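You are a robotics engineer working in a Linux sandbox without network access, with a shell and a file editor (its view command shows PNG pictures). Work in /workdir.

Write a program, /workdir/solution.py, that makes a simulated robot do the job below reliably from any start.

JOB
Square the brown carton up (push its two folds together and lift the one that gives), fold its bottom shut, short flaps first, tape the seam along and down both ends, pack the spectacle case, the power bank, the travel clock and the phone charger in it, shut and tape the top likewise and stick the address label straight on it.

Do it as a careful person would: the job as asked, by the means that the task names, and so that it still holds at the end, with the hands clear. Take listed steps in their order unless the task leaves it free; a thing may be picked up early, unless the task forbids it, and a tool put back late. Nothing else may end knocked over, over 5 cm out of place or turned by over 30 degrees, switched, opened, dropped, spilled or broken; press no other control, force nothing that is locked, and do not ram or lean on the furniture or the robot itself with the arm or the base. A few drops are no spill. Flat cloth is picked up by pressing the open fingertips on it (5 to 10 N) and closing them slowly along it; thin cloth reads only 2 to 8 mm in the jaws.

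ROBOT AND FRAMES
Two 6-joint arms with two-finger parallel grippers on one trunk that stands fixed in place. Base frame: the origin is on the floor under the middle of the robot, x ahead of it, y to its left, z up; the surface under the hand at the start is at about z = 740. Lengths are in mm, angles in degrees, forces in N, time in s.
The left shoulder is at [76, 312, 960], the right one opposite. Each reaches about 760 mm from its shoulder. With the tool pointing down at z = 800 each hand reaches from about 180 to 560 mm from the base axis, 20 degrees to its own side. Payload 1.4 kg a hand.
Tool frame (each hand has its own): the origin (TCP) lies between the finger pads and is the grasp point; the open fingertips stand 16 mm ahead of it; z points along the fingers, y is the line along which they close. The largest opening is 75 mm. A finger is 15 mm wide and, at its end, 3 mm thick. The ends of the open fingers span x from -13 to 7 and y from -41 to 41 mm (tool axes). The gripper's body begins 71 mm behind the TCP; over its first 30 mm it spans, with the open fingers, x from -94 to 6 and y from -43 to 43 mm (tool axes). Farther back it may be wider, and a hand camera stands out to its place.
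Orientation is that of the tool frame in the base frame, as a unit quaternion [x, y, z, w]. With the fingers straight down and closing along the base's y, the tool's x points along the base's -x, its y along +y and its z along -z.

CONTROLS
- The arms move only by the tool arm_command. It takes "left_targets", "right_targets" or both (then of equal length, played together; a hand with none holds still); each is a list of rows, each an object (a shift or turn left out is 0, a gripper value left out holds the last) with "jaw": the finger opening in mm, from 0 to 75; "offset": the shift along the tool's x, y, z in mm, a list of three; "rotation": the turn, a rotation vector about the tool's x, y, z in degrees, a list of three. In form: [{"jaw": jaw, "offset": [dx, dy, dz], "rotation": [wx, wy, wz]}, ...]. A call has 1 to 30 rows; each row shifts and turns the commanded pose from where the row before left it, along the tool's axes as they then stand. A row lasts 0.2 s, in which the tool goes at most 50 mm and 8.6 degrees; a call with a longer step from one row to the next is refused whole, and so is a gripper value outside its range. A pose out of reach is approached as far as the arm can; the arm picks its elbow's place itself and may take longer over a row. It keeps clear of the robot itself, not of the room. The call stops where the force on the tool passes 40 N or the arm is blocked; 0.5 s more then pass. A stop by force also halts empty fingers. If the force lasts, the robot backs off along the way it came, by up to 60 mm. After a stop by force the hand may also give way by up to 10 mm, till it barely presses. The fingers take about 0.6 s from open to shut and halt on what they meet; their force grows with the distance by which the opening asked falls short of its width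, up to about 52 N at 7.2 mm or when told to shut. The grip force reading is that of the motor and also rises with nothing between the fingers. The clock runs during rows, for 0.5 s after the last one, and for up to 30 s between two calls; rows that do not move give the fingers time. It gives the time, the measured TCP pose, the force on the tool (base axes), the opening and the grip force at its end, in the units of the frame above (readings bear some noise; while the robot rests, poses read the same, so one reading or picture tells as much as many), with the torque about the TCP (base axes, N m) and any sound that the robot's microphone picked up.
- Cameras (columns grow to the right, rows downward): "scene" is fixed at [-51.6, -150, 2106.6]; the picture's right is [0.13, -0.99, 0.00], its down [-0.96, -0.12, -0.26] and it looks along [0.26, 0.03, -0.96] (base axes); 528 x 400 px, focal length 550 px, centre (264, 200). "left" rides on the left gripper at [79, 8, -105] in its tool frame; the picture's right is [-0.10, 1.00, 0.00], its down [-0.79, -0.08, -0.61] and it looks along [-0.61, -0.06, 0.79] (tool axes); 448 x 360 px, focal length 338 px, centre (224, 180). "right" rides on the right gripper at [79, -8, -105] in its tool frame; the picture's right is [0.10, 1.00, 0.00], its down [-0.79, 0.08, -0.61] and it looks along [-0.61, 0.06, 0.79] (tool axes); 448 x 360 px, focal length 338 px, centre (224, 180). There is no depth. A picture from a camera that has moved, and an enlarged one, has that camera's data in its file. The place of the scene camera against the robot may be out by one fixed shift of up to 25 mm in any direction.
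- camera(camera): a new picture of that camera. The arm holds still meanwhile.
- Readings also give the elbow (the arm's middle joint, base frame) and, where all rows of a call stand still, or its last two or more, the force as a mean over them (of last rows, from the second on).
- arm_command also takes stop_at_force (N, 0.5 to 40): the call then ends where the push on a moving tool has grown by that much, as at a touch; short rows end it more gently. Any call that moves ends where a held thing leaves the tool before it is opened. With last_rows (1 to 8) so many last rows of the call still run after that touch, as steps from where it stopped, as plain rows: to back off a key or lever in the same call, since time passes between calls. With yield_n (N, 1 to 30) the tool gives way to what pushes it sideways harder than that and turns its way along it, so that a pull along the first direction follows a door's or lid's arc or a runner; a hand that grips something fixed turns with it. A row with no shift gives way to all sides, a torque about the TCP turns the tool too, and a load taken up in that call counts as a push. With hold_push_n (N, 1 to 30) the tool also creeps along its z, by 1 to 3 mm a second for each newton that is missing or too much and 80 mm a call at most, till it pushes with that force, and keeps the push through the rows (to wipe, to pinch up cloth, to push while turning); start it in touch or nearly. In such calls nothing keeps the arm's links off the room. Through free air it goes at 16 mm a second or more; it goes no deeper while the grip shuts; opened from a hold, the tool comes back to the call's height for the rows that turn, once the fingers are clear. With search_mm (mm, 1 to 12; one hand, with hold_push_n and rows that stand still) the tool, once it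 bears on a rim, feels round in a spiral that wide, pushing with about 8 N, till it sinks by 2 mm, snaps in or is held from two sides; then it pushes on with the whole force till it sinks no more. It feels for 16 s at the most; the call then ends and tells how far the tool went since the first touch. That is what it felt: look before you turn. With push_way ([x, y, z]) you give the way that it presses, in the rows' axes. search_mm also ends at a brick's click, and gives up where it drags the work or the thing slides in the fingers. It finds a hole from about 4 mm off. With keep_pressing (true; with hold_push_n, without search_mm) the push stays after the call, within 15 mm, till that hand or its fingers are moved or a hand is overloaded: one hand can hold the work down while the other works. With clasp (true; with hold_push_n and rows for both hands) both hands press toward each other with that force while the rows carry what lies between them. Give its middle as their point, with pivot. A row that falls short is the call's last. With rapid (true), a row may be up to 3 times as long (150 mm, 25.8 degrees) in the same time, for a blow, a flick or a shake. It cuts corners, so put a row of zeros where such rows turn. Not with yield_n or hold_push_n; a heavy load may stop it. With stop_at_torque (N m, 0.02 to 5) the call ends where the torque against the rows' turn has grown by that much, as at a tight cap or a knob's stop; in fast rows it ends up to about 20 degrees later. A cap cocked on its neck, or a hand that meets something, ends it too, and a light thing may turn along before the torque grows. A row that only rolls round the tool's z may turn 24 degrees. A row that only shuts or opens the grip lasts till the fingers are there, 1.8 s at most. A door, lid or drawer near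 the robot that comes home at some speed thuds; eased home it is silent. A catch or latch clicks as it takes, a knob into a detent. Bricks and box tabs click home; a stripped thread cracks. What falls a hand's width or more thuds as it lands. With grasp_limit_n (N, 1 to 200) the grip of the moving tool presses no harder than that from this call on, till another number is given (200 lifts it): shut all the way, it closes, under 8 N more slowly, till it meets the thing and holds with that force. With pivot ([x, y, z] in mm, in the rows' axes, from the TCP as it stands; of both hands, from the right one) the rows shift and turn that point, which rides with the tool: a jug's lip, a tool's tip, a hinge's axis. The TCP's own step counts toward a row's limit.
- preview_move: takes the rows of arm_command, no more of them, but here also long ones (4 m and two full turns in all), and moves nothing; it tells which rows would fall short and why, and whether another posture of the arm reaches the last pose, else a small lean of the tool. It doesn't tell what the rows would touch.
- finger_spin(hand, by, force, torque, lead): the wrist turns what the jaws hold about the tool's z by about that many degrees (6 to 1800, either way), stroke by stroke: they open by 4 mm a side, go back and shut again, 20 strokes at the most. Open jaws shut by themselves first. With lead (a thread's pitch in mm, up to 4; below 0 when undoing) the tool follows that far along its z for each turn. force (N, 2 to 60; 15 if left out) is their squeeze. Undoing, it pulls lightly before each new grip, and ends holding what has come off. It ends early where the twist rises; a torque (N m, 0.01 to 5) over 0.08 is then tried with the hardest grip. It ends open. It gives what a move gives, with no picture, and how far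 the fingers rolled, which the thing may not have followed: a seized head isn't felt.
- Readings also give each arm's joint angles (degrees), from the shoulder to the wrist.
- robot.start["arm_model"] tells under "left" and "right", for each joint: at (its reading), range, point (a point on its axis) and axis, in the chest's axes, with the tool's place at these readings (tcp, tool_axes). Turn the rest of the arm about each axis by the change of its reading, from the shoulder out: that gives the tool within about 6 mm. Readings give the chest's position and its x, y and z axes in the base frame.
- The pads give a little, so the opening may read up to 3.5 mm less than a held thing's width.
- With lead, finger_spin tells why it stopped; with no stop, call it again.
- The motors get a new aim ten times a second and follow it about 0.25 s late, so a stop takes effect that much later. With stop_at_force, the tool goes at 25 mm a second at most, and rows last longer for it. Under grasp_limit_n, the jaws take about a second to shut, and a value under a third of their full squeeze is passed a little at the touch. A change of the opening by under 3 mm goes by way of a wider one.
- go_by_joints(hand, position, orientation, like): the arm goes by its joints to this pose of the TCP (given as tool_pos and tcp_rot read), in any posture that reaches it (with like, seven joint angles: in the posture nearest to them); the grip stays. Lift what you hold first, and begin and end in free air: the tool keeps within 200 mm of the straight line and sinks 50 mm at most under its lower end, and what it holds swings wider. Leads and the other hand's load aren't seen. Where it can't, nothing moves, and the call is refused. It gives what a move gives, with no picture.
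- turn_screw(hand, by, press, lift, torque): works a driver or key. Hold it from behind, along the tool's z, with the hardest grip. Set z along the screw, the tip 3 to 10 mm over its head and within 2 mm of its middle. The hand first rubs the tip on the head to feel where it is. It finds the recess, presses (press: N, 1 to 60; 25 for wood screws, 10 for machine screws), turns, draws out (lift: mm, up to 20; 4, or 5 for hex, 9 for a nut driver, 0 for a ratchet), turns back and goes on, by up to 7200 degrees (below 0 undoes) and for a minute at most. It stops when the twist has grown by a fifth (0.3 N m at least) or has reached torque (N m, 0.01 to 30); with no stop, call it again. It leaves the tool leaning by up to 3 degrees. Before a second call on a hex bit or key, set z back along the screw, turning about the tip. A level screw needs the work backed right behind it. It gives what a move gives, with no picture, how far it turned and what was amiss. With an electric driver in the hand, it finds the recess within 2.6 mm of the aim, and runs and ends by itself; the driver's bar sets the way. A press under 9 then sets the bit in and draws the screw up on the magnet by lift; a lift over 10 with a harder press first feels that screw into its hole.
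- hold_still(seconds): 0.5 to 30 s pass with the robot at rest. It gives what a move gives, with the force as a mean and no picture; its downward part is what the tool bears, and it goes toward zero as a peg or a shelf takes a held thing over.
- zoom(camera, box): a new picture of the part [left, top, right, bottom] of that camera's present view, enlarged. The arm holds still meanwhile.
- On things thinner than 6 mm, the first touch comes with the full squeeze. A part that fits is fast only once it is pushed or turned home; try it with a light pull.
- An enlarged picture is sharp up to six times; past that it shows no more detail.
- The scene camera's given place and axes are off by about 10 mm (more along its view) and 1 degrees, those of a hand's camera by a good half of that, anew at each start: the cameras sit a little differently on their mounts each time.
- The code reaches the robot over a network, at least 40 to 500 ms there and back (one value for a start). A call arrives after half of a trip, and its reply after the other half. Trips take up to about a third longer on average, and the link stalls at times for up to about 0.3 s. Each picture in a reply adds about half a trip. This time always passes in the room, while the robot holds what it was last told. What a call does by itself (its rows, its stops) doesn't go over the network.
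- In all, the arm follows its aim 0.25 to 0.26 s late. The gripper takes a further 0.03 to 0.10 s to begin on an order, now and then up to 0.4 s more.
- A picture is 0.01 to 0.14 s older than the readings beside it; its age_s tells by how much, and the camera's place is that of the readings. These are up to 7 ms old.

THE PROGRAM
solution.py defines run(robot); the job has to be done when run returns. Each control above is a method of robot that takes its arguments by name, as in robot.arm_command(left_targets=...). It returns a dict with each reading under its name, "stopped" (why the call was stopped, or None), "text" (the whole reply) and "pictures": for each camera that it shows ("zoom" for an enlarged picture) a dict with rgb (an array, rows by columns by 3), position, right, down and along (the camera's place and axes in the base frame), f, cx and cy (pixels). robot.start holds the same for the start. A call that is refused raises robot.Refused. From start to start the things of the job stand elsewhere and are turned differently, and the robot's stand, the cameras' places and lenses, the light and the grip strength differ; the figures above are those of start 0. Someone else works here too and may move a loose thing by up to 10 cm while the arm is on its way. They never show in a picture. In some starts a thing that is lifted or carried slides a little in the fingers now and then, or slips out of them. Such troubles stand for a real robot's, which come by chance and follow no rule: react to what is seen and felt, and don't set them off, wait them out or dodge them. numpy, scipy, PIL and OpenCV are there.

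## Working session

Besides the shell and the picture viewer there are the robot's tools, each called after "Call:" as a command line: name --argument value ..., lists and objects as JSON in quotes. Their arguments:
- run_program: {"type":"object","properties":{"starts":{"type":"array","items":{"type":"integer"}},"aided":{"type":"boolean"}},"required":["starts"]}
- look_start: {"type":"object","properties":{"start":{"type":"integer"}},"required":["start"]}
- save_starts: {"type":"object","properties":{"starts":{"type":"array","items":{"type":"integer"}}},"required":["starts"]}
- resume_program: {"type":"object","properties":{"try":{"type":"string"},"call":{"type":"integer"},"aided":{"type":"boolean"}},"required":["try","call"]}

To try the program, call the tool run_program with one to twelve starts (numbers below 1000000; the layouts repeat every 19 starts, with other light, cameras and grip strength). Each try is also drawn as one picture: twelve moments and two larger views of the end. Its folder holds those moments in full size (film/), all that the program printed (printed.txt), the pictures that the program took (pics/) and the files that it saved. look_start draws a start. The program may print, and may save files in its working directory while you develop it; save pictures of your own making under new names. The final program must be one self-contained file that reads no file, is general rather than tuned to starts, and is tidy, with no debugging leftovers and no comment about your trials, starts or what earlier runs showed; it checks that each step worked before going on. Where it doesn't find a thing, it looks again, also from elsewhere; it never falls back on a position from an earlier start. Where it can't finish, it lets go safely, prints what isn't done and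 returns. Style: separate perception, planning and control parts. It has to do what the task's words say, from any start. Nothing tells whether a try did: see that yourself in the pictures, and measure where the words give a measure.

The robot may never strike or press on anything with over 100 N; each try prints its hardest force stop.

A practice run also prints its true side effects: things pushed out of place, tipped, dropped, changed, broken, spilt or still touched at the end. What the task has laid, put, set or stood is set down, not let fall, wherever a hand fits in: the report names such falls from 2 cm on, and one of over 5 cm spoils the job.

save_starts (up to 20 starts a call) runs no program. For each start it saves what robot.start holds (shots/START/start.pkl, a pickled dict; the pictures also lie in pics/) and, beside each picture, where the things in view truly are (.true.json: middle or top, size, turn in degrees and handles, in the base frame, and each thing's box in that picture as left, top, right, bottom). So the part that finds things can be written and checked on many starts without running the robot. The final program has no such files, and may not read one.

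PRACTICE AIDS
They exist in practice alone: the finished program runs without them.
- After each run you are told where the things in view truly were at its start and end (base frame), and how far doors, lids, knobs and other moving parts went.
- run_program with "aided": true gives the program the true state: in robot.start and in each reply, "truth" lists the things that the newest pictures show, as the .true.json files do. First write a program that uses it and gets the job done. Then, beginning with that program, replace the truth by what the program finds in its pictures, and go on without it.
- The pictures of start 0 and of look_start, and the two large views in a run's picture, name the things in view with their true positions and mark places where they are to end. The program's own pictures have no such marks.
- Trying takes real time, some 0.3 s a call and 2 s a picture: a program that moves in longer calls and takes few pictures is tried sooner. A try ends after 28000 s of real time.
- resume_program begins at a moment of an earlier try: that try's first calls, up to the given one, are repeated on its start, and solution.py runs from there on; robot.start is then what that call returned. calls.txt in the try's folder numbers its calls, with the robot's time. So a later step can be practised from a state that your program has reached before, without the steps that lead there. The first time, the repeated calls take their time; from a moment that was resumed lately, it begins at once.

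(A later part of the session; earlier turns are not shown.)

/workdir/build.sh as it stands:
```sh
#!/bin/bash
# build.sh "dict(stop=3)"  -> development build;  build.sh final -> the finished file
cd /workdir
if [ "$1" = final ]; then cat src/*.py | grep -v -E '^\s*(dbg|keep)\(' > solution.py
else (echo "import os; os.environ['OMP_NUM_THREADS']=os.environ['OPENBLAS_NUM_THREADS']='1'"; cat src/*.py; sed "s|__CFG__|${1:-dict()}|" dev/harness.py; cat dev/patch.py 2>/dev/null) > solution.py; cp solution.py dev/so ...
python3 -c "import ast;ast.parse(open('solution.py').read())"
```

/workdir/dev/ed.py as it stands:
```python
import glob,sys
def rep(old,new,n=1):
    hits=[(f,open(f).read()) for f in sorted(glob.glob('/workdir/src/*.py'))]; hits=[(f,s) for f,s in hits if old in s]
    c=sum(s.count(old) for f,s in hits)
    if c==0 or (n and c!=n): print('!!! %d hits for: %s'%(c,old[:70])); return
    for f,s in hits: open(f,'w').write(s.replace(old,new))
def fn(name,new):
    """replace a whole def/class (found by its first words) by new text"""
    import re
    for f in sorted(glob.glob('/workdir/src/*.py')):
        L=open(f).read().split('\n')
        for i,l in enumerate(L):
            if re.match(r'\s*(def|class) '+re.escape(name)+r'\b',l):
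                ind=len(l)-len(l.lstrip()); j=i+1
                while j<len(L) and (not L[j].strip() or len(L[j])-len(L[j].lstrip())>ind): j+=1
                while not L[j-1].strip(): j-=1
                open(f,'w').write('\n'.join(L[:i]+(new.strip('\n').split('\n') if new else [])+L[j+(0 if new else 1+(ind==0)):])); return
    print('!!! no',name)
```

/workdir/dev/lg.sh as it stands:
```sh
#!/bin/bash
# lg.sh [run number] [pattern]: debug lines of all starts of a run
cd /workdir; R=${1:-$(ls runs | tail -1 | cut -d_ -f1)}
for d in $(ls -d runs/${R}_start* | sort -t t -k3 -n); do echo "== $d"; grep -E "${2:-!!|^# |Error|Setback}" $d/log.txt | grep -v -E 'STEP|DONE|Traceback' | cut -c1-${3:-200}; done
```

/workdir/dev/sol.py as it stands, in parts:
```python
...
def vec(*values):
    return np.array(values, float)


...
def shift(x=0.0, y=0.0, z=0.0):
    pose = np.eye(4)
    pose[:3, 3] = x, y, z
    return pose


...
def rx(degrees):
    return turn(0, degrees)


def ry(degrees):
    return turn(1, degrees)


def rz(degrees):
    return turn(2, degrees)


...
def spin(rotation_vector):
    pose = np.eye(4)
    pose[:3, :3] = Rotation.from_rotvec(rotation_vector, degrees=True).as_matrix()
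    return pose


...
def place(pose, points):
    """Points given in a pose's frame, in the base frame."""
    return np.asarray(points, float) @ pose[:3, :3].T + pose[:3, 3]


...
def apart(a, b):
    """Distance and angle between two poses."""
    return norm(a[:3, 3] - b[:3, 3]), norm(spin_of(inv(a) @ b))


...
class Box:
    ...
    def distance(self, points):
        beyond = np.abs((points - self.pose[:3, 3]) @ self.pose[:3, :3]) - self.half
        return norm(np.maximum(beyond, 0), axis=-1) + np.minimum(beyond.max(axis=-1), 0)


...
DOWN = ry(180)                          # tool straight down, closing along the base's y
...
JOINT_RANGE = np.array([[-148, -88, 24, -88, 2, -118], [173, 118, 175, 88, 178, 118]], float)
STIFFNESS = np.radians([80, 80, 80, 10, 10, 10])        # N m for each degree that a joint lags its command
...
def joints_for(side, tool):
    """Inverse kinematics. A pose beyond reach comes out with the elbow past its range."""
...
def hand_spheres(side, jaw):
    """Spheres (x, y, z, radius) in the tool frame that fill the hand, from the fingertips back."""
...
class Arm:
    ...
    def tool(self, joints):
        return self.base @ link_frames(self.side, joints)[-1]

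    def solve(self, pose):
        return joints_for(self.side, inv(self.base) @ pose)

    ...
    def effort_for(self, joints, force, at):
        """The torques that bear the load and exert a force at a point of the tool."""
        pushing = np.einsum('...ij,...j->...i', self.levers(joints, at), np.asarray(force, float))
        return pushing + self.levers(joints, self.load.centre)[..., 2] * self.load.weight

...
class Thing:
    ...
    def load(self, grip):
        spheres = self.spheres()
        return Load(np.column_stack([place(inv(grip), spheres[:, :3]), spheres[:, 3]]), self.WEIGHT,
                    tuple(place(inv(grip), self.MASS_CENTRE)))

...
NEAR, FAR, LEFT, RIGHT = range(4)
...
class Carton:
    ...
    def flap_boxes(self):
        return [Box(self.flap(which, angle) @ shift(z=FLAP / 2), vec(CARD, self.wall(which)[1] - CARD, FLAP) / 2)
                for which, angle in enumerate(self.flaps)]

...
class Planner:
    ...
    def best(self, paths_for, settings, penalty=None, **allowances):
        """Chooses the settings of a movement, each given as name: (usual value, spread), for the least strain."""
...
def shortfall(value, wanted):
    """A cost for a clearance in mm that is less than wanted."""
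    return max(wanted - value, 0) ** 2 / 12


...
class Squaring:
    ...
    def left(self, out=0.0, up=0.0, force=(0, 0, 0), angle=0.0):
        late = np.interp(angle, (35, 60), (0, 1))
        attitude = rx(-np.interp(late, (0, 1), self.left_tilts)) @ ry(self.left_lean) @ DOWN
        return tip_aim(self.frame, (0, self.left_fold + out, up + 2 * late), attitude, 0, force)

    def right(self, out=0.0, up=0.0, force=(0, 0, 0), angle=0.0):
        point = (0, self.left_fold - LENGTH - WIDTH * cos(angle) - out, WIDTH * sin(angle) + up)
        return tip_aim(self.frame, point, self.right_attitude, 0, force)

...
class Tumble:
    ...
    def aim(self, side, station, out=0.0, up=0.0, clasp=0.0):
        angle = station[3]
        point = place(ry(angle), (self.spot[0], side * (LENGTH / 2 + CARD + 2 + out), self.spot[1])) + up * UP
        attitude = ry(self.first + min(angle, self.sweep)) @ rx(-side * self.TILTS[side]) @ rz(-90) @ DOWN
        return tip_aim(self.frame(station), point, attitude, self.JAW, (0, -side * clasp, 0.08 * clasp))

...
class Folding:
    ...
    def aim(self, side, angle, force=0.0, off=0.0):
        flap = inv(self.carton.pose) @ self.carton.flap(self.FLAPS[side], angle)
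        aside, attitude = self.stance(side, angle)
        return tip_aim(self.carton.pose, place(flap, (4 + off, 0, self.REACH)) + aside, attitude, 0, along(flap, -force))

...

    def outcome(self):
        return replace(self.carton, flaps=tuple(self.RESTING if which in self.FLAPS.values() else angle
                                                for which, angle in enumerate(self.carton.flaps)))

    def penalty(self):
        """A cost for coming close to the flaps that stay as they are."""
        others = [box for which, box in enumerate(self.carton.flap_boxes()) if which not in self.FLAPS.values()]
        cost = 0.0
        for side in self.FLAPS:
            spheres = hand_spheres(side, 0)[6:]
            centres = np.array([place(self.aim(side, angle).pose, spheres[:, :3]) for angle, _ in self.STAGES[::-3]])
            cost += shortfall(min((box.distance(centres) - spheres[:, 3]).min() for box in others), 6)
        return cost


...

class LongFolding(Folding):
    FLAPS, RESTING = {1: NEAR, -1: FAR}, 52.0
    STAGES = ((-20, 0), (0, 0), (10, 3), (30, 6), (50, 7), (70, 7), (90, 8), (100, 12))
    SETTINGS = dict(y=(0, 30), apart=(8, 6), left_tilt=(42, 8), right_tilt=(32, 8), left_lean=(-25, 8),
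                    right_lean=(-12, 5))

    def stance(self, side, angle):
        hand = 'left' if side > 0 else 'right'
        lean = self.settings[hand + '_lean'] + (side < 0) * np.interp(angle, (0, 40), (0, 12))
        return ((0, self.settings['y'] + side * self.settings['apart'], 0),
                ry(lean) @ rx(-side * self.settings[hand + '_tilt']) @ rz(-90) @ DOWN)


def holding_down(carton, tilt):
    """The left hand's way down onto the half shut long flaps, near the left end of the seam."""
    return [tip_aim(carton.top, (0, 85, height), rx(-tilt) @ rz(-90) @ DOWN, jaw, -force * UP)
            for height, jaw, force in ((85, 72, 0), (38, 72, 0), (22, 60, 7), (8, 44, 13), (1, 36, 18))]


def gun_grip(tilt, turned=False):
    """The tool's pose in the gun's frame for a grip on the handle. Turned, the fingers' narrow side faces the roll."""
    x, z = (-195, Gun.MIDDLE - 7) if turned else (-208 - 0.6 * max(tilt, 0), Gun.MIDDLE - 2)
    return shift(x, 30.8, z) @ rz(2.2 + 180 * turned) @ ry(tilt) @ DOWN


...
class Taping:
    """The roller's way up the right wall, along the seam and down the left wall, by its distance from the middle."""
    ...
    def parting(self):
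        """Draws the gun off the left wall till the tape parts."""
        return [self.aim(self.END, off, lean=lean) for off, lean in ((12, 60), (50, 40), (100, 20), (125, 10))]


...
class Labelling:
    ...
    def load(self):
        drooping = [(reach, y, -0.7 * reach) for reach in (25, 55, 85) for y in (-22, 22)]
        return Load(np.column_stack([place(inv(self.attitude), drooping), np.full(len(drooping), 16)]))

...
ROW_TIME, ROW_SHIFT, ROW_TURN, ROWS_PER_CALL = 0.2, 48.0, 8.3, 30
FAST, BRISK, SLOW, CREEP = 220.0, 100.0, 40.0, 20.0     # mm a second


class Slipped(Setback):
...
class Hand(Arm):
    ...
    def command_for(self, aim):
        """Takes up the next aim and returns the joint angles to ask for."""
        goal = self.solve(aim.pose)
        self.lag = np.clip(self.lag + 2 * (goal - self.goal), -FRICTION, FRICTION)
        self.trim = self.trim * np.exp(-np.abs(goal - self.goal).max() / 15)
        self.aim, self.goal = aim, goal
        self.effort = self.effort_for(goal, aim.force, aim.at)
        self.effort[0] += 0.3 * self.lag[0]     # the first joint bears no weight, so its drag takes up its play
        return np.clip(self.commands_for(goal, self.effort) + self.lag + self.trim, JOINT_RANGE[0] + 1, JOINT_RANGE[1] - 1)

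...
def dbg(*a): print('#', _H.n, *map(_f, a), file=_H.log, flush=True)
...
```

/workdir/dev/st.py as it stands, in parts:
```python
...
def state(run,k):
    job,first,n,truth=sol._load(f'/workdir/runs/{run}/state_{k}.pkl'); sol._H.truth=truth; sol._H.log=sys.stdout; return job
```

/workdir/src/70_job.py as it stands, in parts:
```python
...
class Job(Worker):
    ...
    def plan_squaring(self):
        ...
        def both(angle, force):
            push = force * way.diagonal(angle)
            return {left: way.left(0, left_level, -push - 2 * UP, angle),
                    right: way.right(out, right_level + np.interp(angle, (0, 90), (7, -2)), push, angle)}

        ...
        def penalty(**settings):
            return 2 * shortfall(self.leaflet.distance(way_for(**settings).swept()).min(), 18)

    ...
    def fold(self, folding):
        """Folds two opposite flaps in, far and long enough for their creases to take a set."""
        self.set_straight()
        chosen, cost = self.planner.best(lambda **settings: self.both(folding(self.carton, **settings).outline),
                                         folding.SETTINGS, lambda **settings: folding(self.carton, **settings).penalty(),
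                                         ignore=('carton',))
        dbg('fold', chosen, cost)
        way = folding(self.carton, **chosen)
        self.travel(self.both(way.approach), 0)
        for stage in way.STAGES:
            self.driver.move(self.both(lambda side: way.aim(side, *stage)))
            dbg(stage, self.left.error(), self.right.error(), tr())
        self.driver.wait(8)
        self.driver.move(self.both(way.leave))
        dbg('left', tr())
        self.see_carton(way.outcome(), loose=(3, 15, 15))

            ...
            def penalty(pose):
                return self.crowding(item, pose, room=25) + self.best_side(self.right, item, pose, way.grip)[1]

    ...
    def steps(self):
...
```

```bash
cd /workdir && python3 - <<'EOF'
import sys; sys.path.insert(0,'dev')
from ed import *
rep('''    def outcome(self):
        return replace(self.carton, flaps=tuple(self.RESTING if which in self.FLAPS.values() else angle
                                                for which, angle in enumerate(self.carton.flaps)))
''','''    def folded_to(self, angle):
        return replace(self.carton, flaps=tuple(angle if which in self.FLAPS.values() else before
                                                for which, before in enumerate(self.carton.flaps)))
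''')
rep('''        """A cost for coming close to the flaps that stay as they are."""
        others = [box for which, box in enumerate(self.carton.flap_boxes()) if which not in self.FLAPS.values()]
        cost = 0.0
        for side in self.FLAPS:
            spheres = hand_spheres(side, 0)[6:]
            centres = np.array([place(self.aim(side, angle).pose, spheres[:, :3]) for angle, _ in self.STAGES[::-3]])
            cost += shortfall(min((box.distance(centres) - spheres[:, 3]).min() for box in others), 6)
        return cost
''','''        """A cost for coming close to the carton with more than the fingers' ends."""
        gaps = {side: [] for side in self.FLAPS}
        for angle, _ in self.STAGES[::-3]:
            boxes = self.folded_to(angle).flap_boxes()
            for side in self.FLAPS:
                spheres = hand_spheres(side, 0)[6:]
                centres = place(self.aim(side, angle).pose, spheres[:, :3])
                gaps[side] += [(box.distance(centres) - spheres[:, 3]).min() for box in boxes]
        return sum(shortfall(min(own), 6) for own in gaps.values())
''')
rep('way.outcome()','way.folded_to(way.RESTING)')
rep('''    SETTINGS = dict(y=(0, 30), apart=(8, 6), left_tilt=(42, 8), right_tilt=(32, 8), left_lean=(-25, 8),
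                    right_lean=(-12, 5))''','''    SETTINGS = dict(y=(0, 15), apart=(0, 4), left_tilt=(48, 8), right_tilt=(48, 8), left_lean=(-18, 8),
                    right_lean=(-5, 6))''')
rep('''ry(lean) @ rx(-side * self.settings[hand + '_tilt']) @ rz(-90) @ DOWN)''','''ry(lean) @ rx(-side * self.settings[hand + '_tilt']) @ rz(-90 * side) @ DOWN)''')
rep("((-20, 0), (0, 0), (10, 3), (30, 6), (50, 7), (70, 7), (90, 8), (100, 12))","((-20, 0), (0, 0), (15, 3), (30, 6), (50, 7), (70, 7), (90, 8), (96, 12))")
EOF
./build.sh "dict(stop=9)"; dev/py <<'EOF'
job=state('066_start9',7); P=job.planner
for x in (386,440):
  for shut in (False,True):
    c=replace(job.carton,x=x,other_end_shut=shut); P.obstacles['leaflet']=[Box(shift(x-386)@job.leaflet.pose,job.leaflet.half)]; F=LongFolding
    ch,cost=P.best(lambda **s: job.both(F(c,**s).outline),F.SETTINGS,lambda **s:F(c,**s).penalty(),ignore=('carton',)); dbg(x,shut,ch,cost)
EOF
```

```text
# 0 386 False {y=-0.4 apart=-0.4 left_tilt=50.5 right_tilt=49.7 left_lean=-19.6 right_lean=-4.3} 0.2  pen0.0
# 0 386 True {y=0.4 apart=0.4 left_tilt=48.5 right_tilt=49.5 left_lean=-18.7 right_lean=-5.4} 0.2  pen0.0
# 0 440 False {y=0.6 apart=0.5 left_tilt=47.0 right_tilt=48.3 left_lean=-20.3 right_lean=-3.1} 0.2  pen0.0
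# 0 440 True {y=-4.6 apart=0.3 left_tilt=49.5 right_tilt=49.8 left_lean=-19.3 right_lean=-5.5} 0.2  pen0.0
```

Call:
resume_program --try "066_start9" --call 150 --aided true

```text
start 9: the program ran to its end; ended at 324 s after 11 calls; force stops 0; side effects: lost carton back bottom is still touched; lost carton front bottom is still touched; picture: runs/067_start9/film.png
truly, at the start (base frame, mm): spectacle case middle [219.0, 194.0, 757.0], turned 149.0 degrees; brown carton inside top [295.0, -145.0, 818.0], turned -90.0 degrees; power bank middle [363.0, 45.0, 751.0], turned 102.0 degrees; travel clock middle [380.0, 220.0, 753.0], turned 115.0 degrees; phone charger middle [497.0, 243.0, 754.0], turned 21.0 degrees; address label middle [510.0, 120.0, 815.0], turned -90.0 degrees; brown carton left bottom flap middle [255.0, -110.0, 748.0], turned to 0.0 degrees (shut 90.0, open 0.0); brown carton left wall middle [340.0, -110.0, 748.0], turned to 2.0 degrees (shut 90.0, open 0.0); brown carton front bottom flap middle [251.0, -145.0, 742.0], turned to 0.0 degrees (shut 90.0, open 0.0); brown carton left top flap middle [425.0, -110.0, 748.0], turned to 0.0 degrees (shut 90.0, open 0.0); brown carton back wall middle [340.0, -295.0, 751.0], turned to 178.0 degrees (shut 90.0, open 0.0); brown carton back bottom flap middle [251.0, -295.0, 751.0], turned to 0.0 degrees (shut 90.0, open 0.0); brown carton front top flap middle [429.0, -145.0, 742.0], turned to 0.0 degrees (shut 90.0, open 0.0); brown carton back top flap middle [429.0, -295.0, 751.0], turned to 0.0 degrees (shut 90.0, open 0.0); carton leaflet middle [569.0, -210.0, 883.0], turned -90.0 degrees; label feeder middle [536.0, 120.0, 777.0], turned -90.0 degrees
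truly, at the end (base frame, mm): brown carton middle [307.0, -98.0, 866.0], turned -103.0 degrees; spectacle case middle [219.0, 194.0, 757.0], turned 149.0 degrees; brown carton inside top [382.0, -116.0, 911.0], turned -103.0 degrees; phone charger middle [497.0, 243.0, 754.0], turned 21.0 degrees; address label middle [510.0, 120.0, 815.0], turned -90.0 degrees; brown carton back bottom flap middle [421.0, -118.0, 924.0], turned to 80.0 degrees (shut 90.0, open 0.0); brown carton front bottom flap middle [344.0, -107.0, 923.0], turned to 81.5 degrees (shut 90.0, open 0.0); brown carton left bottom flap middle [401.0, -41.0, 913.0], turned to 90.5 degrees (shut 90.0, open 0.0); brown carton back wall middle [458.0, -127.0, 866.0], turned to 87.6 degrees (shut 90.0, open 0.0); brown carton right bottom flap middle [364.0, -184.0, 908.0], turned to 97.7 degrees (shut 90.0, open 0.0); brown carton left wall middle [408.0, -3.0, 866.0], turned to 92.4 degrees (shut 90.0, open 0.0); brown carton right wall middle [357.0, -221.0, 866.0], turned to 92.4 degrees (shut 90.0, open 0.0); brown carton back top flap middle [458.0, -127.0, 778.0], turned to -0.1 degrees (shut 90.0, open 0.0); brown carton front top flap middle [307.0, -98.0, 778.0], turned to 0.7 degrees (shut 90.0, open 0.0); brown carton left top flap middle [408.0, -4.0, 782.0], turned to 1.2 degrees (shut 90.0, open 0.0); carton leaflet middle [569.0, -210.0, 883.0], turned -90.0 degrees
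truly, parts that move: brown carton left bottom flap turns from 90 (shut) to 0 (open) degrees: 0 at the start, 0 to 149.7 on the way, 90.5 at the end; brown carton left wall turns from 90 (shut) to 0 (open) degrees: 2 at the start, 2 to 92.4 on the way, 92.4 at the end; brown carton front bottom flap turns from 90 (shut) to 0 (open) degrees: 0 at the start, 0 to 90.4 on the way, 81.5 at the end; brown carton left top flap turns from 90 (shut) to 0 (open) degrees: 0 at the start, 0 to 1.2 on the way, 1.2 at the end; brown carton back wall turns from 90 (shut) to 0 (open) degrees: 178 at the start, 87.6 to 178 on the way, 87.6 at the end; brown carton back bottom flap turns from 90 (shut) to 0 (open) degrees: 0 at the start, 0 to 90.3 on the way, 80 at the end; brown carton front top flap turns from 90 (shut) to 0 (open) degrees: 0 at the start, 0 to 0.7 on the way, 0.7 at the end; brown carton back top flap turns from 90 (shut) to 0 (open) degrees: 0 at the start, -0.3 to 1.1 on the way, -0.1 at the end
FAIL 7 folding the long bottom flaps 161 Setback('stopped in row 2 (left hand): the arm was blocked (hand on something outside); the commanded pose is now the measured one')
real 67 cpu 1
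```

```bash
cd /workdir; ls runs | tail -2; dev/lg.sh "" '!!|^# ' 170
```

```text
066_start9
067_start9
== runs/067_start9
# 150 fold {y=-0.4 apart=-0.4 left_tilt=50.5 right_tilt=49.7 left_lean=-19.6 right_lean=-4.3} 0.2  pen0.0
# 154 (-20, 0) [-0.1  3.3 -3.8] [-1.  -1.   0.5] bw:91 carton 309,-101,866 y-96 t90 lbf:90 lw:89 rbf:98 rw:89
# 155 (0, 0) [-4.7  2.7 -5. ] [ 2.6 -1.4  2.5] bw:91 carton 301,-98,866 y-98 t90 lbf:90 lw:89 rbf:98 rw:89
# 156 (15, 3) [-6.   2.7 -6. ] [ 3.6 -2.9  1.7] bbf:13 bw:88 carton 308,-98,866 y-103 t90 fbf:9 lbf:90 lw:92 rbf:98 rw:92
# 157 (30, 6) [-9.6  2.  -2.9] [13.2 -3.4  4.7] bbf:17 bw:88 carton 308,-98,866 y-103 t90 fbf:19 lbf:90 lw:92 rbf:98 rw:92
# 158 (50, 7) [-9.5  2.1 -5. ] [10.6 -1.6  0.9] bbf:45 bw:88 carton 308,-98,866 y-103 t90 fbf:47 lbf:90 lw:92 rbf:98 rw:92
# 159 (70, 7) [-0.9  3.5 -5.3] [ 6.2 -1.6  1.2] bbf:70 bw:88 carton 307,-98,866 y-103 t90 fbf:78 lbf:90 lw:92 rbf:98 rw:92
# 160 (90, 8) [1.8 1.5 2.4] [ 1.7 -2.3  2.3] bbf:90 bw:88 carton 307,-98,866 y-103 t90 fbf:90 lbf:91 lw:92 rbf:98 rw:92
161 arm l[370,-103,939] w0 r[422,-116,940] w0 bbf:80 bw:88 carton 307,-98,866 y-103 t90 fbf:81 lbf:90 lw:92 rbf:98 rw:92 !! stopped in row 2 (left hand): the arm was bloc
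```

```bash
cd /workdir && grep -h -B2 -i 'blocked' runs/*/log.txt runs/*/printed.txt | cut -c1-260 | head -40; tail -3 runs/067_start9/calls.txt | cut -c1-900; dev/py <<'EOF'
job=state('066_start9',7); c=job.carton
w=LongFolding(c,y=-0.4,apart=-0.4,left_tilt=50.5,right_tilt=49.7,left_lean=-19.6,right_lean=-4.3)
for h in job.hands:
  for st in w.STAGES[-3:]:
    a=w.aim(h.side,*st); q=h.solve(a.pose); d=h.effort_for(q,a.force,a.at)/STIFFNESS; print(h.name,st,q,d,apart(h.tool(q),h.tool(q+d)))
EOF
```

```text
51 l p338,-57,757 e-10,60,-42 r14,4,3 F3,4,0 w0 ; r p334,-440,760 e19,-48,-8 r-12,-5,1 F-3,-5,1 w0 bw:176.3 lw:3.7 
52 l p338,-59,758 e-13,77,-59 r19,5,4 F0,12,-1 w0 ; r p331,-438,777 e21,-61,-20 r-15,-6,2 F0,-11,0 w0 bw:169.7 lw:10.3 
53 l p331,-48,770 e5,188,-190 r52,11,17 F-5,7,2 w0 ; r p333,-448,785 e57,-164,-76 r-44,-23,13 F0,-1,2 w0 bw:177.8 lw:2.2 stopped in row 18 (left hand): the arm was blocked (hand on something outside); the commanded pose is now the measured one
--
63 l p334,-70,759 e-11,66,-35 r15,4,2 F0,7,1 w0 ; r p337,-453,757 e20,-57,-18 r-15,-7,3 F-1,-7,0 w0 bw:177 lw:3.1 
64 l p334,-71,760 e-14,87,-51 r20,5,2 F0,12,0 w0 ; r p334,-450,775 e21,-66,-30 r-16,-8,3 F1,-12,0 w0 bw:170 lw:10 
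65 l p323,-54,770 e-2,224,-191 r59,10,13 F-6,7,1 w0 ; r p335,-452,785 e40,-147,-89 r-41,-25,13 F0,-1,1 w0 bw:178 lw:2 stopped in row 16 (left hand): the arm was blocked (hand on something outside); the commanded pose is now the measured one
--
17 l p340,-37,757 e-11,45,-25 r10,3,2 F-3,7,1 w0 ; r p341,-419,775 e12,-37,-11 r-9,-3,1 F1,-6,-2 w0 bw:178 lw:2 
18 l p340,-40,758 e-15,85,-57 r20,6,4 F0,12,1 w0 ; r p341,-417,778 e27,-69,-18 r-17,-7,2 F2,-14,-2 w0 bw:178 lw:2 
19 l p340,-34,756 e-16,118,-87 r28,7,6 F-1,2,-1 w0 ; r p346,-432,776 e42,-106,-30 r-27,-11,4 F0,-2,2 w0 bw:178 lw:2 stopped in row 24 (left hand): the arm was blocked (hand on something outside); the commanded pose is now the measured one
--
120 l p332,-103,976 e-27,-24,86 r-10,2,-4 F-10,5,23 w35 ; r p490,-208,979 e68,-1,79 r4,-21,-1 F8,-3,20 w0 bbf:5.1 bw:89.8 fbf:6.5 ftf:-2.1 lbf:62.6 lw:90.2 rbf:68.4 rw:90.2 C338,-145,866 y-100 t90 
121 l p333,-103,978 e-69,-21,89 r-8,10,-4 F-18,5,24 w34 bbf:5.2 bw:89.8 fbf:6.6 ftf:-2.2 lbf:62.8 lw:90.2 rbf:68.6 rw:90.2 C338,-145,866 y-100 t90 
122 l p319,-102,989 e-58,-54,149 r-20,7,-4 F0,-1,5 w36 bw:89.7 fbf:3.2 ftf:-1.1 lbf:62.4 lw:90.3 rbf:68.4 rw:90.3 C336,-146,866 y-100 t90 stopped in row 10 (left hand): the arm was blocked (hand on something outside); the commanded pose is now the measured one
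--
160 arm l[365,-88,927] w0 r[406,-126,931] w0 bbf:90 bw:88 carton 307,-98,866 y-103 t90 fbf:90 lbf:91 lw:92 rbf:98 rw:92 
# 160 (90, 8) [1.8 1.5 2.4] [ 1.7 -2.3  2.3] bbf:90 bw:88 carton 307,-98,866 y-103 t90 fbf:90 lbf:91 lw:92 rbf:98 rw:92
161 arm l[370,-103,939] w0 r[422,-116,940] w0 bbf:80 bw:88 carton 307,-98,866 y-103 t90 fbf:81 lbf:90 lw:92 rbf:98 rw:92 !! stopped in row 2 (left hand): the arm was blocked (hand on something outside); the commanded pose is now the measured one
--
  File "solution.py", line 1472, in play
    raise Setback(reply['stopped'] or 'an arm fell short of its way')
<run_path>.Setback: stopped in row 2 (left hand): the arm was blocked (hand on something outside); the commanded pose is now the measured one
--
    41 l p320,-172,925 e0,3,-10 r1,1,0 F0,2,0 w0 r p298,-292,877 e1,-3,0 r-1,-1,0 F0,0,2 w0 bw:178 lw:2
17 17 h 1.0 1.1
53 STOP stopped in row 18 (left hand): the arm was blocked (hand on something outside); the commanded pose is now the measured one
    53 l p331,-48,770 e0,0,0 r0,0,0 F-5,7,2 w0 r p333,-448,785 e0,0,0 r0,0,0 F0,-1,2 w0 bw:177.8 lw:2.2
5 30 h 1.0 0.4
65 STOP stopped in row 16 (left hand): the arm was blocked (hand on something outside); the commanded pose is now the measured one
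--
19 STOP stopped in row 24 (left hand): the arm was blocked (hand on something outside); the commanded pose is now the measured one
--
120 90 l p332,-103,976 e-27,-24,86 r-10,2,-4 F-10,5,23 w35 r p490,-208,979 e68,-1,79 r4,-21,-1 F8,-3,20 w0 bbf:5.1 bw:89.8 fbf:6.5 ftf:-2.1 lbf:62.6 lw:90.2 rbf:68.4 rw:90.2 C338,-145,866 y-100 t90
121 l p333,-103,978 e-69,-21,89 r-8,10,-4 F-18,5,24 w34 bbf:5.2 bw:89.8 fbf:6.6 ftf:-2.2 lbf:62.8 lw:90.2 rbf:68.6 rw:90.2 C338,-145,866 y-100 t90
122 STOP stopped in row 10 (left hand): the arm was blocked (hand on something outside); the commanded pose is now the measured one
--
FAIL 7 folding the long bottom flaps 161 Setback('stopped in row 2 (left hand): the arm was blocked (hand on something outside); the commanded pose is now the measured one')
159 320.9 s arm_command
160 322.2 s arm_command
161 323.9 s arm_command
left (70, 7) [ 47.5  17.8 106.3   7.5  64.4 -45.8] [-0.6  2.2  1.5  4.4  3.2 -0. ] (np.float64(48.6915407512471), np.float64(8.948012468305786))
left (90, 8) [ 47.1  20.  107.8   4.   64.1 -46.1] [-0.   2.8  2.3  7.7  1.5  0.7] (np.float64(69.58877835698033), np.float64(13.13127575408294))
left (96, 12) [ 47.1  20.5 108.4   2.8  64.1 -46.1] [ 0.3  4.2  3.6 12.5  1.2  1.4] (np.float64(108.36737045242154), np.float64(20.868176039763085))
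right (70, 7) [ 12.6  17.2 100.1  49.   41.3 -62. ] [0.4 1.7 1.8 4.1 3.  0.4] (np.float64(35.47079579967538), np.float64(8.452102130076717))
right (90, 8) [ 12.8  17.3 104.3  44.4  41.3 -61.6] [ 0.   2.   1.6  1.5  4.9 -0.3] (np.float64(33.28520006465681), np.float64(6.923965336093172))
right (96, 12) [ 12.8  17.6 105.2  43.2  41.3 -61.6] [-0.2  3.   2.1  0.7  7.8 -0.7] (np.float64(46.83435276581796), np.float64(9.452857982390626))
```

```bash
cd /workdir && grep squaring runs/064_start9/log.txt | cut -c1-200; dev/py <<'EOF'
job=state('063_start9',4); c=job.carton
def show(n,h,a):
    q=h.solve(a.pose); d=h.effort_for(q,a.force,a.at)/STIFFNESS; print(n,h.name,q,d,np.array(apart(h.tool(q),h.tool(q+d))))
w=job.plan_squaring()
show('sq',job.left,w.left(0,0,(0,-18,-2))); show('sq',job.right,w.right(0,7,(0,18,0)))
job=state('066_start9',7); c=job.carton
for x in (386,440):
  for shut in (0,1):
    show('hold',job.left,holding_down(replace(c,x=x,other_end_shut=shut),42)[-1])
# earlier cases: measured pose + error -> joint lags
def lag(side,p,R,e,r):
    M=shift(*p)@R
    for s in (1,-1):
        C=shift(*(vec(*p)-e))@spin(s*vec(*r))@R
        print(joints_for(side,C)-joints_for(side,M),end=' ')
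    print()
lag(1,(340,-40,758),rx(-35)@DOWN,(-15,85,-57),(20,6,4)); lag(1,(340,-34,756),rx(-35)@DOWN,(-16,118,-87),(28,7,6))
lag(1,(411,-23,929),rx(-42)@rz(-90)@DOWN,(23,-41,67),(-13,-7,-3))
EOF
```

```text
# 88 STEP 4 squaring the carton up
# 91 squaring {x=-5.6 left_tilt=35.3 left_late_tilt=51.5 left_lean=-5.4 right_tilt=33.4 right_lean=-11.1} 1.2 
# 0 squaring {x=-6.7 left_tilt=35.3 left_late_tilt=51.3 left_lean=-7.6 right_tilt=33.0 right_lean=-9.6} 1.3 
sq left [ 37.6  41.9 116.7  -8.   68.   45.8] [  3.6  -1.2  -3.  -12.7  -8.8   3.6] [92.2 18.8]
sq right [-36.6  41.6 111.2  40.   58.  -37.4] [  3.4   1.7   3.2  14.1 -13.    4. ] [95.9 24.5]
hold left [ 34.3  28.2  86.1  42.3  54.1 -53.6] [0.  5.7 4.1 7.4 7.3 0. ] [94.4 18.7]
hold left [ 34.3  33.1  95.7  27.8  54.1 -53.6] [0.  5.7 3.9 7.4 7.3 0. ] [98.1 18.5]
hold left [ 30.6  40.   67.1  52.1  52.7 -57.9] [0.  6.3 4.1 6.5 7.7 0. ] [98.1 18.5]
hold left [ 30.6  43.3  78.1  37.8  52.7 -57.9] [0.  6.3 3.9 6.5 7.7 0. ] [102.6  18.4]
[ 10.2  17.7 -56.3  52.7  14.2  11.2] [  3.9   1.3  -4.6 -18.1  -9.8   7.5] 
[  14.    38.8 -105.4   86.4   19.6   16.4] [  5.8   2.4  -7.7 -25.  -13.8  12.3] 
[ -6.4  -7.3  34.9 -37.2 -11.2  -5.2] [-0.1  4.3  4.6  4.   7.3  0.5] 
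```

```bash
cd /workdir && python3 - <<'EOF'
import sys; sys.path.insert(0,'dev')
from ed import *
fn('LongFolding','''
class LongFolding(Folding):
    FLAPS, RESTING = {1: NEAR, -1: FAR}, 52.0
    STAGES = ((-18, 0), (0, 0), (12, 4), (28, 7), (48, 8), (68, 7.5), (84, 8), (91, 10))
    SETTINGS = dict(y=(0, 15), left_tilt=(42, 8), right_tilt=(42, 8), left_lean=(-18, 4), right_lean=(17, 4))

    def stance(self, side, angle):
        hand = 'left' if side > 0 else 'right'
        return ((0, self.settings['y'], 0),
                ry(self.settings[hand + '_lean']) @ rx(-side * self.settings[hand + '_tilt']) @ rz(-90 * side) @ DOWN)
''')
rep('''        self.effort[0] += 0.3 * self.lag[0] ''','''        self.effort *= MAX_LEAD / max(apart(aim.pose, self.tool(goal + self.effort / STIFFNESS))[0], MAX_LEAD)
        self.effort[0] += 0.3 * self.lag[0] ''')
rep('''20.0     # mm a second
''','''20.0     # mm a second
MAX_LEAD = 96.0     # the robot takes an arm for blocked if its command lies much farther from the tool
''')
EOF
./build.sh "dict(stop=9)"; dev/py <<'EOF'
job=state('066_start9',7); P=job.planner
for x in (386,440):
  for shut in (False,True):
    c=replace(job.carton,x=x,other_end_shut=shut); P.obstacles['leaflet']=[Box(shift(x-386)@job.leaflet.pose,job.leaflet.half)]; F=LongFolding
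    ch,cost=P.best(lambda **s: job.both(F(c,**s).outline),F.SETTINGS,lambda **s:F(c,**s).penalty(),ignore=('carton',)); dbg(x,shut,ch,cost)
EOF
```

```text
# 0 386 False {y=7.9 left_tilt=41.7 right_tilt=50.2 left_lean=-17.6 right_lean=12.9} 5.4  pen0.0
# 0 386 True {y=2.4 left_tilt=45.2 right_tilt=43.0 left_lean=-20.3 right_lean=12.0} 7.7 r1s30:leaflet=6 pen0.0
# 0 440 False {y=8.7 left_tilt=39.8 right_tilt=57.6 left_lean=-18.8 right_lean=9.0} 47.1 r0J4=86 r0s30:en back=5 pen0.7
# 0 440 True {y=-9.3 left_tilt=43.1 right_tilt=52.2 left_lean=-18.0 right_lean=10.2} 29.5 r0s30:en back=-1 pen0.0
```

Call:
resume_program --try "066_start9" --call 150 --aided true

```text
start 9: the program ran to its end; ended at 359 s after 24 calls; force stops 0; side effects: lost carton back bottom is still touched; lost carton front bottom is still touched; picture: runs/068_start9/film.png
truly, at the start (base frame, mm): spectacle case middle [219.0, 194.0, 757.0], turned 149.0 degrees; brown carton inside top [295.0, -145.0, 818.0], turned -90.0 degrees; power bank middle [363.0, 45.0, 751.0], turned 102.0 degrees; travel clock middle [380.0, 220.0, 753.0], turned 115.0 degrees; phone charger middle [497.0, 243.0, 754.0], turned 21.0 degrees; address label middle [510.0, 120.0, 815.0], turned -90.0 degrees; brown carton left bottom flap middle [255.0, -110.0, 748.0], turned to 0.0 degrees (shut 90.0, open 0.0); brown carton left wall middle [340.0, -110.0, 748.0], turned to 2.0 degrees (shut 90.0, open 0.0); brown carton front bottom flap middle [251.0, -145.0, 742.0], turned to 0.0 degrees (shut 90.0, open 0.0); brown carton left top flap middle [425.0, -110.0, 748.0], turned to 0.0 degrees (shut 90.0, open 0.0); brown carton back wall middle [340.0, -295.0, 751.0], turned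 to 178.0 degrees (shut 90.0, open 0.0); brown carton back bottom flap middle [251.0, -295.0, 751.0], turned to 0.0 degrees (shut 90.0, open 0.0); brown carton front top flap middle [429.0, -145.0, 742.0], turned to 0.0 degrees (shut 90.0, open 0.0); brown carton back top flap middle [429.0, -295.0, 751.0], turned to 0.0 degrees (shut 90.0, open 0.0); carton leaflet middle [569.0, -210.0, 883.0], turned -90.0 degrees; label feeder middle [536.0, 120.0, 777.0], turned -90.0 degrees
truly, at the end (base frame, mm): brown carton middle [310.0, -104.0, 866.0], turned -98.0 degrees; spectacle case middle [219.0, 194.0, 757.0], turned 149.0 degrees; brown carton inside top [386.0, -115.0, 911.0], turned -98.0 degrees; power bank middle [327.0, 312.0, 751.0], turned 134.0 degrees; travel clock middle [380.0, 220.0, 753.0], turned 115.0 degrees; phone charger middle [497.0, 243.0, 754.0], turned 21.0 degrees; address label middle [510.0, 120.0, 815.0], turned -90.0 degrees; brown carton left bottom flap middle [397.0, -41.0, 909.0], turned to 95.8 degrees (shut 90.0, open 0.0); brown carton left wall middle [402.0, -3.0, 866.0], turned to 90.4 degrees (shut 90.0, open 0.0); brown carton front bottom flap middle [348.0, -109.0, 917.0], turned to 90.8 degrees (shut 90.0, open 0.0); brown carton back bottom flap middle [425.0, -119.0, 917.0], turned to 90.6 degrees (shut 90.0, open 0.0); brown carton back wall middle [463.0, -124.0, 866.0], turned to 89.6 degrees (shut 90.0, open 0.0); brown carton left top flap middle [402.0, -4.0, 781.0], turned to 1.2 degrees (shut 90.0, open 0.0); brown carton right bottom flap middle [376.0, -187.0, 908.0], turned to 97.7 degrees (shut 90.0, open 0.0); brown carton front top flap middle [310.0, -104.0, 778.0], turned to -0.0 degrees (shut 90.0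, open 0.0); brown carton back top flap middle [461.0, -124.0, 778.0], turned to 2.4 degrees (shut 90.0, open 0.0)
truly, parts that move: brown carton left bottom flap turns from 90 (shut) to 0 (open) degrees: 0 at the start, 0 to 95.8 on the way, 95.8 at the end; brown carton left wall turns from 90 (shut) to 0 (open) degrees: 2 at the start, 2 to 90.7 on the way, 90.4 at the end; brown carton front bottom flap turns from 90 (shut) to 0 (open) degrees: 0 at the start, 0 to 90.8 on the way, 90.8 at the end; brown carton left top flap turns from 90 (shut) to 0 (open) degrees: 0 at the start, 0 to 1.2 on the way, 1.2 at the end; brown carton back wall turns from 90 (shut) to 0 (open) degrees: 178 at the start, 89.3 to 178 on the way, 89.6 at the end; brown carton back bottom flap turns from 90 (shut) to 0 (open) degrees: 0 at the start, 0 to 90.7 on the way, 90.6 at the end; brown carton front top flap turns from 90 (shut) to 0 (open) degrees: 0 at the start, -5.1 to 0.9 on the way, -0 at the end; brown carton back top flap turns from 90 (shut) to 0 (open) degrees: 0 at the start, 0 to 5.8 on the way, 2.4 at the end
8@166 9@174 real 41 cpu 3
```

```bash
cd /workdir && dev/lg.sh "" '!!|^# ' 170
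```

```text
== runs/068_start9
# 150 fold {y=8.6 left_tilt=41.5 right_tilt=50.2 left_lean=-17.5 right_lean=13.2} 5.3  pen0.0
# 153 (-18, 0) [-0.3  1.9 -3.2] [-0.4 -0.3 -0.9] bw:91 carton 309,-101,866 y-96 t90 lbf:90 lw:89 rbf:98 rw:89
# 154 (0, 0) [-1.5  1.9 -3.7] [ 2.8 -0.3  0.8] bw:91 carton 306,-100,866 y-97 t89 lbf:90 lw:89 rbf:98 rw:89
# 155 (12, 4) [-3.2  2.9 -3.9] [ 2.  -1.8 -0.9] bbf:10 bw:91 carton 306,-99,866 y-98 t90 fbf:10 lbf:90 lw:89 rbf:98 rw:89
# 156 (28, 7) [-6.5  2.9 -3.5] [ 7.4 -2.1  1.2] bbf:21 bw:91 carton 306,-99,866 y-98 t90 fbf:23 lbf:90 lw:89 rbf:98 rw:89
# 157 (48, 8) [-3.9  2.6 -7.5] [-1.6 -0.7 -3.5] bbf:55 bw:91 carton 306,-99,866 y-98 t90 fbf:53 lbf:90 lw:89 rbf:98 rw:89
# 158 (68, 7.5) [-3.1  2.3 -4.7] [-19.7  -5.3 -11.6] bbf:87 btf:4 bw:91 carton 310,-100,866 y-98 t90 fbf:72 ftf:-3 lbf:90 lw:89 rbf:98 rw:89
# 159 (84, 8) [-3.2  1.2 -3.2] [-9.2 -2.9 -3. ] bbf:90 btf:4 bw:91 carton 311,-100,866 y-98 t90 fbf:90 ftf:-4 lbf:92 lw:89 rbf:98 rw:89
# 160 (91, 10) [-1.7  1.   3.3] [1.4 0.7 2.6] bbf:91 btf:6 bw:91 carton 313,-100,866 y-98 t90 fbf:91 ftf:-5 lbf:95 lw:89 rbf:98 rw:89
# 162 left bbf:53 bw:89 carton 310,-104,866 y-98 t90 fbf:53 ftf:-5? lbf:90 lw:91 rbf:98 rw:91
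# 165 carton 0.9 389,-112/-7.4 c90.1 f[52 51 88 88] err [2.9 1.4 0. ] | bbf:53 bw:89 carton 310,-104,866 y-98 t90 fbf:53 lbf:90 lw:91 rbf:98 rw:91
# 166 hold {tilt=42.0} 0.0 
# 168 hold [-2.1  0.6 -2.1] bbf:53 bw:89 carton 310,-104,866 y-98 t90 fbf:53 lbf:90 lw:91 rbf:98 rw:91?
# 169 hold [-4.   3.6 -3.1] bbf:72 bw:90 carton 308,-104,866 y-98 t90 fbf:70 lbf:90 lw:90 rbf:98 rw:91?
# 170 hold [-3.6  4.4 -4. ] bbf:90 bw:90 carton 308,-104,866 y-98 t90 fbf:90 lbf:90 lw:90 rbf:98 rw:91?
# 171 hold [-4.2  5.9  1.5] bbf:91 bw:90 carton 310,-104,866 y-98 t90 fbf:91 lbf:96 lw:90 rbf:98 rw:91?
# 173 carton 0.9 387,-111/-8.1 c90.1 f[90 90 90 90] err [1.3 3.4 0. ] | bbf:91 bw:90 carton 310,-104,866 y-98 t90 fbf:91 lbf:96 lw:90 rbf:98 rw:91?
```

```bash
cd /workdir && python3 - <<'EOF'
import sys; sys.path.insert(0,'dev')
from ed import *
rep("(48, 8), (68, 7.5), (84, 8), (91, 10))","(48, 7.3), (68, 6.6), (84, 7), (91, 10))")
rep('''        return ((0, self.settings['y'], 0),
                ry(self.settings[hand + '_lean']) @ rx(-side * self.settings[hand + '_tilt']) @ rz(-90 * side) @ DOWN)''',
'''        lean = self.settings[hand + '_lean'] * np.interp(angle, (-18, 0), (0.4, 1))
        return (0, self.settings['y'], 0), ry(lean) @ rx(-side * self.settings[hand + '_tilt']) @ rz(-90 * side) @ DOWN''')
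EOF
./build.sh "dict(stop=10)"; dev/py <<'EOF'
job=state('068_start9',9); P=job.planner; r=job.right
for shut in (False,True):
 for x in (386,440):
  for tau in (-6,4,14):
   o=f'shut{shut:d} x{x} tau{tau:3d} |'
   for y in (-100,-115,-135):
    for yaw in (-8,0,8):
      c=replace(job.carton,x=x,y=y,yaw=yaw,other_end_shut=shut); g=gun_grip(tau,True); w=Taping(c,g); r.load=job.gun.load(g)
      aims=[w.aim(d) for d in [-w.END]+w.steps(-w.END,w.END)]+w.parting(); q=r.solve(np.array([a.pose for a in aims]))
      m=np.minimum(q-JOINT_RANGE[0],JOINT_RANGE[1]-q); i,j=np.unravel_index(m.argmin(),m.shape); o+=f' {m.min():3.0f}J{j+1}@{i:<2d}'
    o+=' |'
   print(o)
print(len(aims))
EOF
```

```text
shut0 x386 tau -6 |  -1J3@0    3J3@0   10J3@0  |  -1J3@0    4J3@0   11J3@0  |  -1J3@0    5J3@0   12J3@0  |
shut0 x386 tau  4 | -19J3@34  10J5@27  13J5@27 | -13J3@34  10J5@27  14J5@27 |   7J5@27  11J5@27  14J5@27 |
shut0 x386 tau 14 | -108J3@26 -24J3@26   4J5@27 | -94J3@26 -16J3@26   4J5@27 | -70J3@26   1J5@27   5J5@27 |
shut0 x440 tau -6 | -15J3@34  12J3@0   19J4@0  |   3J3@34  13J3@0   19J4@0  |   7J3@0   14J3@0   19J4@0  |
shut0 x440 tau  4 | -29J3@34 -11J3@34  19J5@27 | -22J3@34  14J3@34  19J5@27 | -14J3@34  16J5@27  20J5@27 |
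shut0 x440 tau 14 | -49J3@26 -26J3@26   9J5@27 | -40J3@26 -19J3@26   9J5@27 | -30J3@26  -7J3@34  10J5@27 |
shut1 x386 tau -6 | -40J4@0  -23J4@0  -16J4@0  | -37J4@0  -23J4@0  -15J4@0  | -34J4@0  -21J4@0  -15J4@0  |
shut1 x386 tau  4 | -24J3@34  -0J3@0    9J3@0  | -18J3@34   1J3@0   10J3@0  |  -5J3@0    3J3@0   12J3@0  |
shut1 x386 tau 14 | -108J3@34 -25J3@34   4J5@27 | -93J3@34 -17J3@34   4J5@27 | -68J3@34   1J5@27   5J5@27 |
shut1 x440 tau -6 | -21J3@34 -13J4@0   -8J4@0  | -19J4@0  -13J4@0   -7J4@0  | -18J4@0  -12J4@0   -7J4@0  |
shut1 x440 tau  4 | -34J3@34 -17J3@34  18J4@0  | -28J3@34  -7J3@34  18J4@0  | -19J3@34  13J3@0   19J4@0  |
shut1 x440 tau 14 | -51J3@34 -30J3@34 -11J3@34 | -43J3@34 -23J3@34   9J5@27 | -33J3@34 -14J3@34  10J5@27 |
39
```

Call:
resume_program --try "068_start9" --call 174 --aided true

```text
start 9: the program ran to its end; ended at 386 s after 17 calls; force stops 0; side effects: lost carton back bottom is still touched; lost carton front bottom is still touched; picture: runs/069_start9/film.png
truly, at the start (base frame, mm): spectacle case middle [219.0, 194.0, 757.0], turned 149.0 degrees; brown carton inside top [295.0, -145.0, 818.0], turned -90.0 degrees; power bank middle [363.0, 45.0, 751.0], turned 102.0 degrees; travel clock middle [380.0, 220.0, 753.0], turned 115.0 degrees; phone charger middle [497.0, 243.0, 754.0], turned 21.0 degrees; address label middle [510.0, 120.0, 815.0], turned -90.0 degrees; brown carton left bottom flap middle [255.0, -110.0, 748.0], turned to 0.0 degrees (shut 90.0, open 0.0); brown carton left wall middle [340.0, -110.0, 748.0], turned to 2.0 degrees (shut 90.0, open 0.0); brown carton front bottom flap middle [251.0, -145.0, 742.0], turned to 0.0 degrees (shut 90.0, open 0.0); brown carton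 left top flap middle [425.0, -110.0, 748.0], turned to 0.0 degrees (shut 90.0, open 0.0); brown carton back wall middle [340.0, -295.0, 751.0], turned to 178.0 degrees (shut 90.0, open 0.0); brown carton back bottom flap middle [251.0, -295.0, 751.0], turned to 0.0 degrees (shut 90.0, open 0.0); brown carton front top flap middle [429.0, -145.0, 742.0], turned to 0.0 degrees (shut 90.0, open 0.0); brown carton back top flap middle [429.0, -295.0, 751.0], turned to 0.0 degrees (shut 90.0, open 0.0); carton leaflet middle [569.0, -210.0, 883.0], turned -90.0 degrees; label feeder middle [536.0, 120.0, 777.0], turned -90.0 degrees
truly, at the end (base frame, mm): brown carton middle [311.0, -104.0, 866.0], turned -98.0 degrees; spectacle case middle [219.0, 194.0, 757.0], turned 149.0 degrees; brown carton inside top [387.0, -115.0, 911.0], turned -98.0 degrees; power bank middle [327.0, 312.0, 751.0], turned 134.0 degrees; travel clock middle [380.0, 220.0, 753.0], turned 115.0 degrees; address label middle [510.0, 120.0, 815.0], turned -90.0 degrees; brown carton left bottom flap middle [397.0, -41.0, 909.0], turned to 95.9 degrees (shut 90.0, open 0.0); brown carton left wall middle [402.0, -3.0, 866.0], turned to 90.5 degrees (shut 90.0, open 0.0); brown carton front bottom flap middle [349.0, -110.0, 917.0], turned to 90.8 degrees (shut 90.0, open 0.0); brown carton back bottom flap middle [425.0, -119.0, 917.0], turned to 90.6 degrees (shut 90.0, open 0.0); brown carton back wall middle [463.0, -124.0, 866.0], turned to 89.5 degrees (shut 90.0, open 0.0); brown carton left top flap middle [402.0, -4.0, 781.0], turned to 1.1 degrees (shut 90.0, open 0.0); brown carton right bottom flap middle [376.0, -187.0, 908.0], turned to 97.7 degrees (shut 90.0, open 0.0); red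 tape gun middle [385.0, -596.0, 769.0], turned 19.0 degrees; brown carton front top flap middle [311.0, -104.0, 778.0], turned to -0.2 degrees (shut 90.0, open 0.0); brown carton back top flap middle [462.0, -124.0, 778.0], turned to 2.5 degrees (shut 90.0, open 0.0)
truly, parts that move: brown carton left bottom flap turns from 90 (shut) to 0 (open) degrees: 0 at the start, 0 to 95.9 on the way, 95.9 at the end; brown carton left wall turns from 90 (shut) to 0 (open) degrees: 2 at the start, 2 to 90.7 on the way, 90.5 at the end; brown carton front bottom flap turns from 90 (shut) to 0 (open) degrees: 0 at the start, 0 to 90.8 on the way, 90.8 at the end; brown carton left top flap turns from 90 (shut) to 0 (open) degrees: 0 at the start, 0 to 1.2 on the way, 1.1 at the end; brown carton back wall turns from 90 (shut) to 0 (open) degrees: 178 at the start, 89.3 to 178 on the way, 89.5 at the end; brown carton back bottom flap turns from 90 (shut) to 0 (open) degrees: 0 at the start, 0 to 90.7 on the way, 90.6 at the end; brown carton front top flap turns from 90 (shut) to 0 (open) degrees: 0 at the start, -5.1 to 0.9 on the way, -0.2 at the end; brown carton back top flap turns from 90 (shut) to 0 (open) degrees: 0 at the start, 0 to 5.8 on the way, 2.5 at the end
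FAIL 9 taping the bottom 191 Setback('the tape gun does not stay where it is seen')
real 64 cpu 1
```

```bash
cd /workdir && dev/lg.sh "" '!!|^# ' 170
```

```text
== runs/069_start9
# 177 spot tape gun 0.3 333,-668/61 err -52.3,-72.1/41.5
# 179 spot tape gun 0.9 389,-595/18 err 3.9,1.5/-0.8
# 181 spot tape gun 0.2 335,-667/65 err -50.1,-71.4/46.2
# 183 spot tape gun 0.8 388,-595/18 err 3.4,1.0/-1.1
# 185 spot tape gun 0.3 333,-667/63 err -51.5,-70.6/44.1
# 187 spot tape gun 0.9 389,-595/18 err 3.7,1.0/-0.9
# 189 spot tape gun 0.3 333,-667/61 err -52.0,-71.3/42.5
# 191 spot tape gun 0.9 389,-595/18 err 3.5,1.5/-1.1
```

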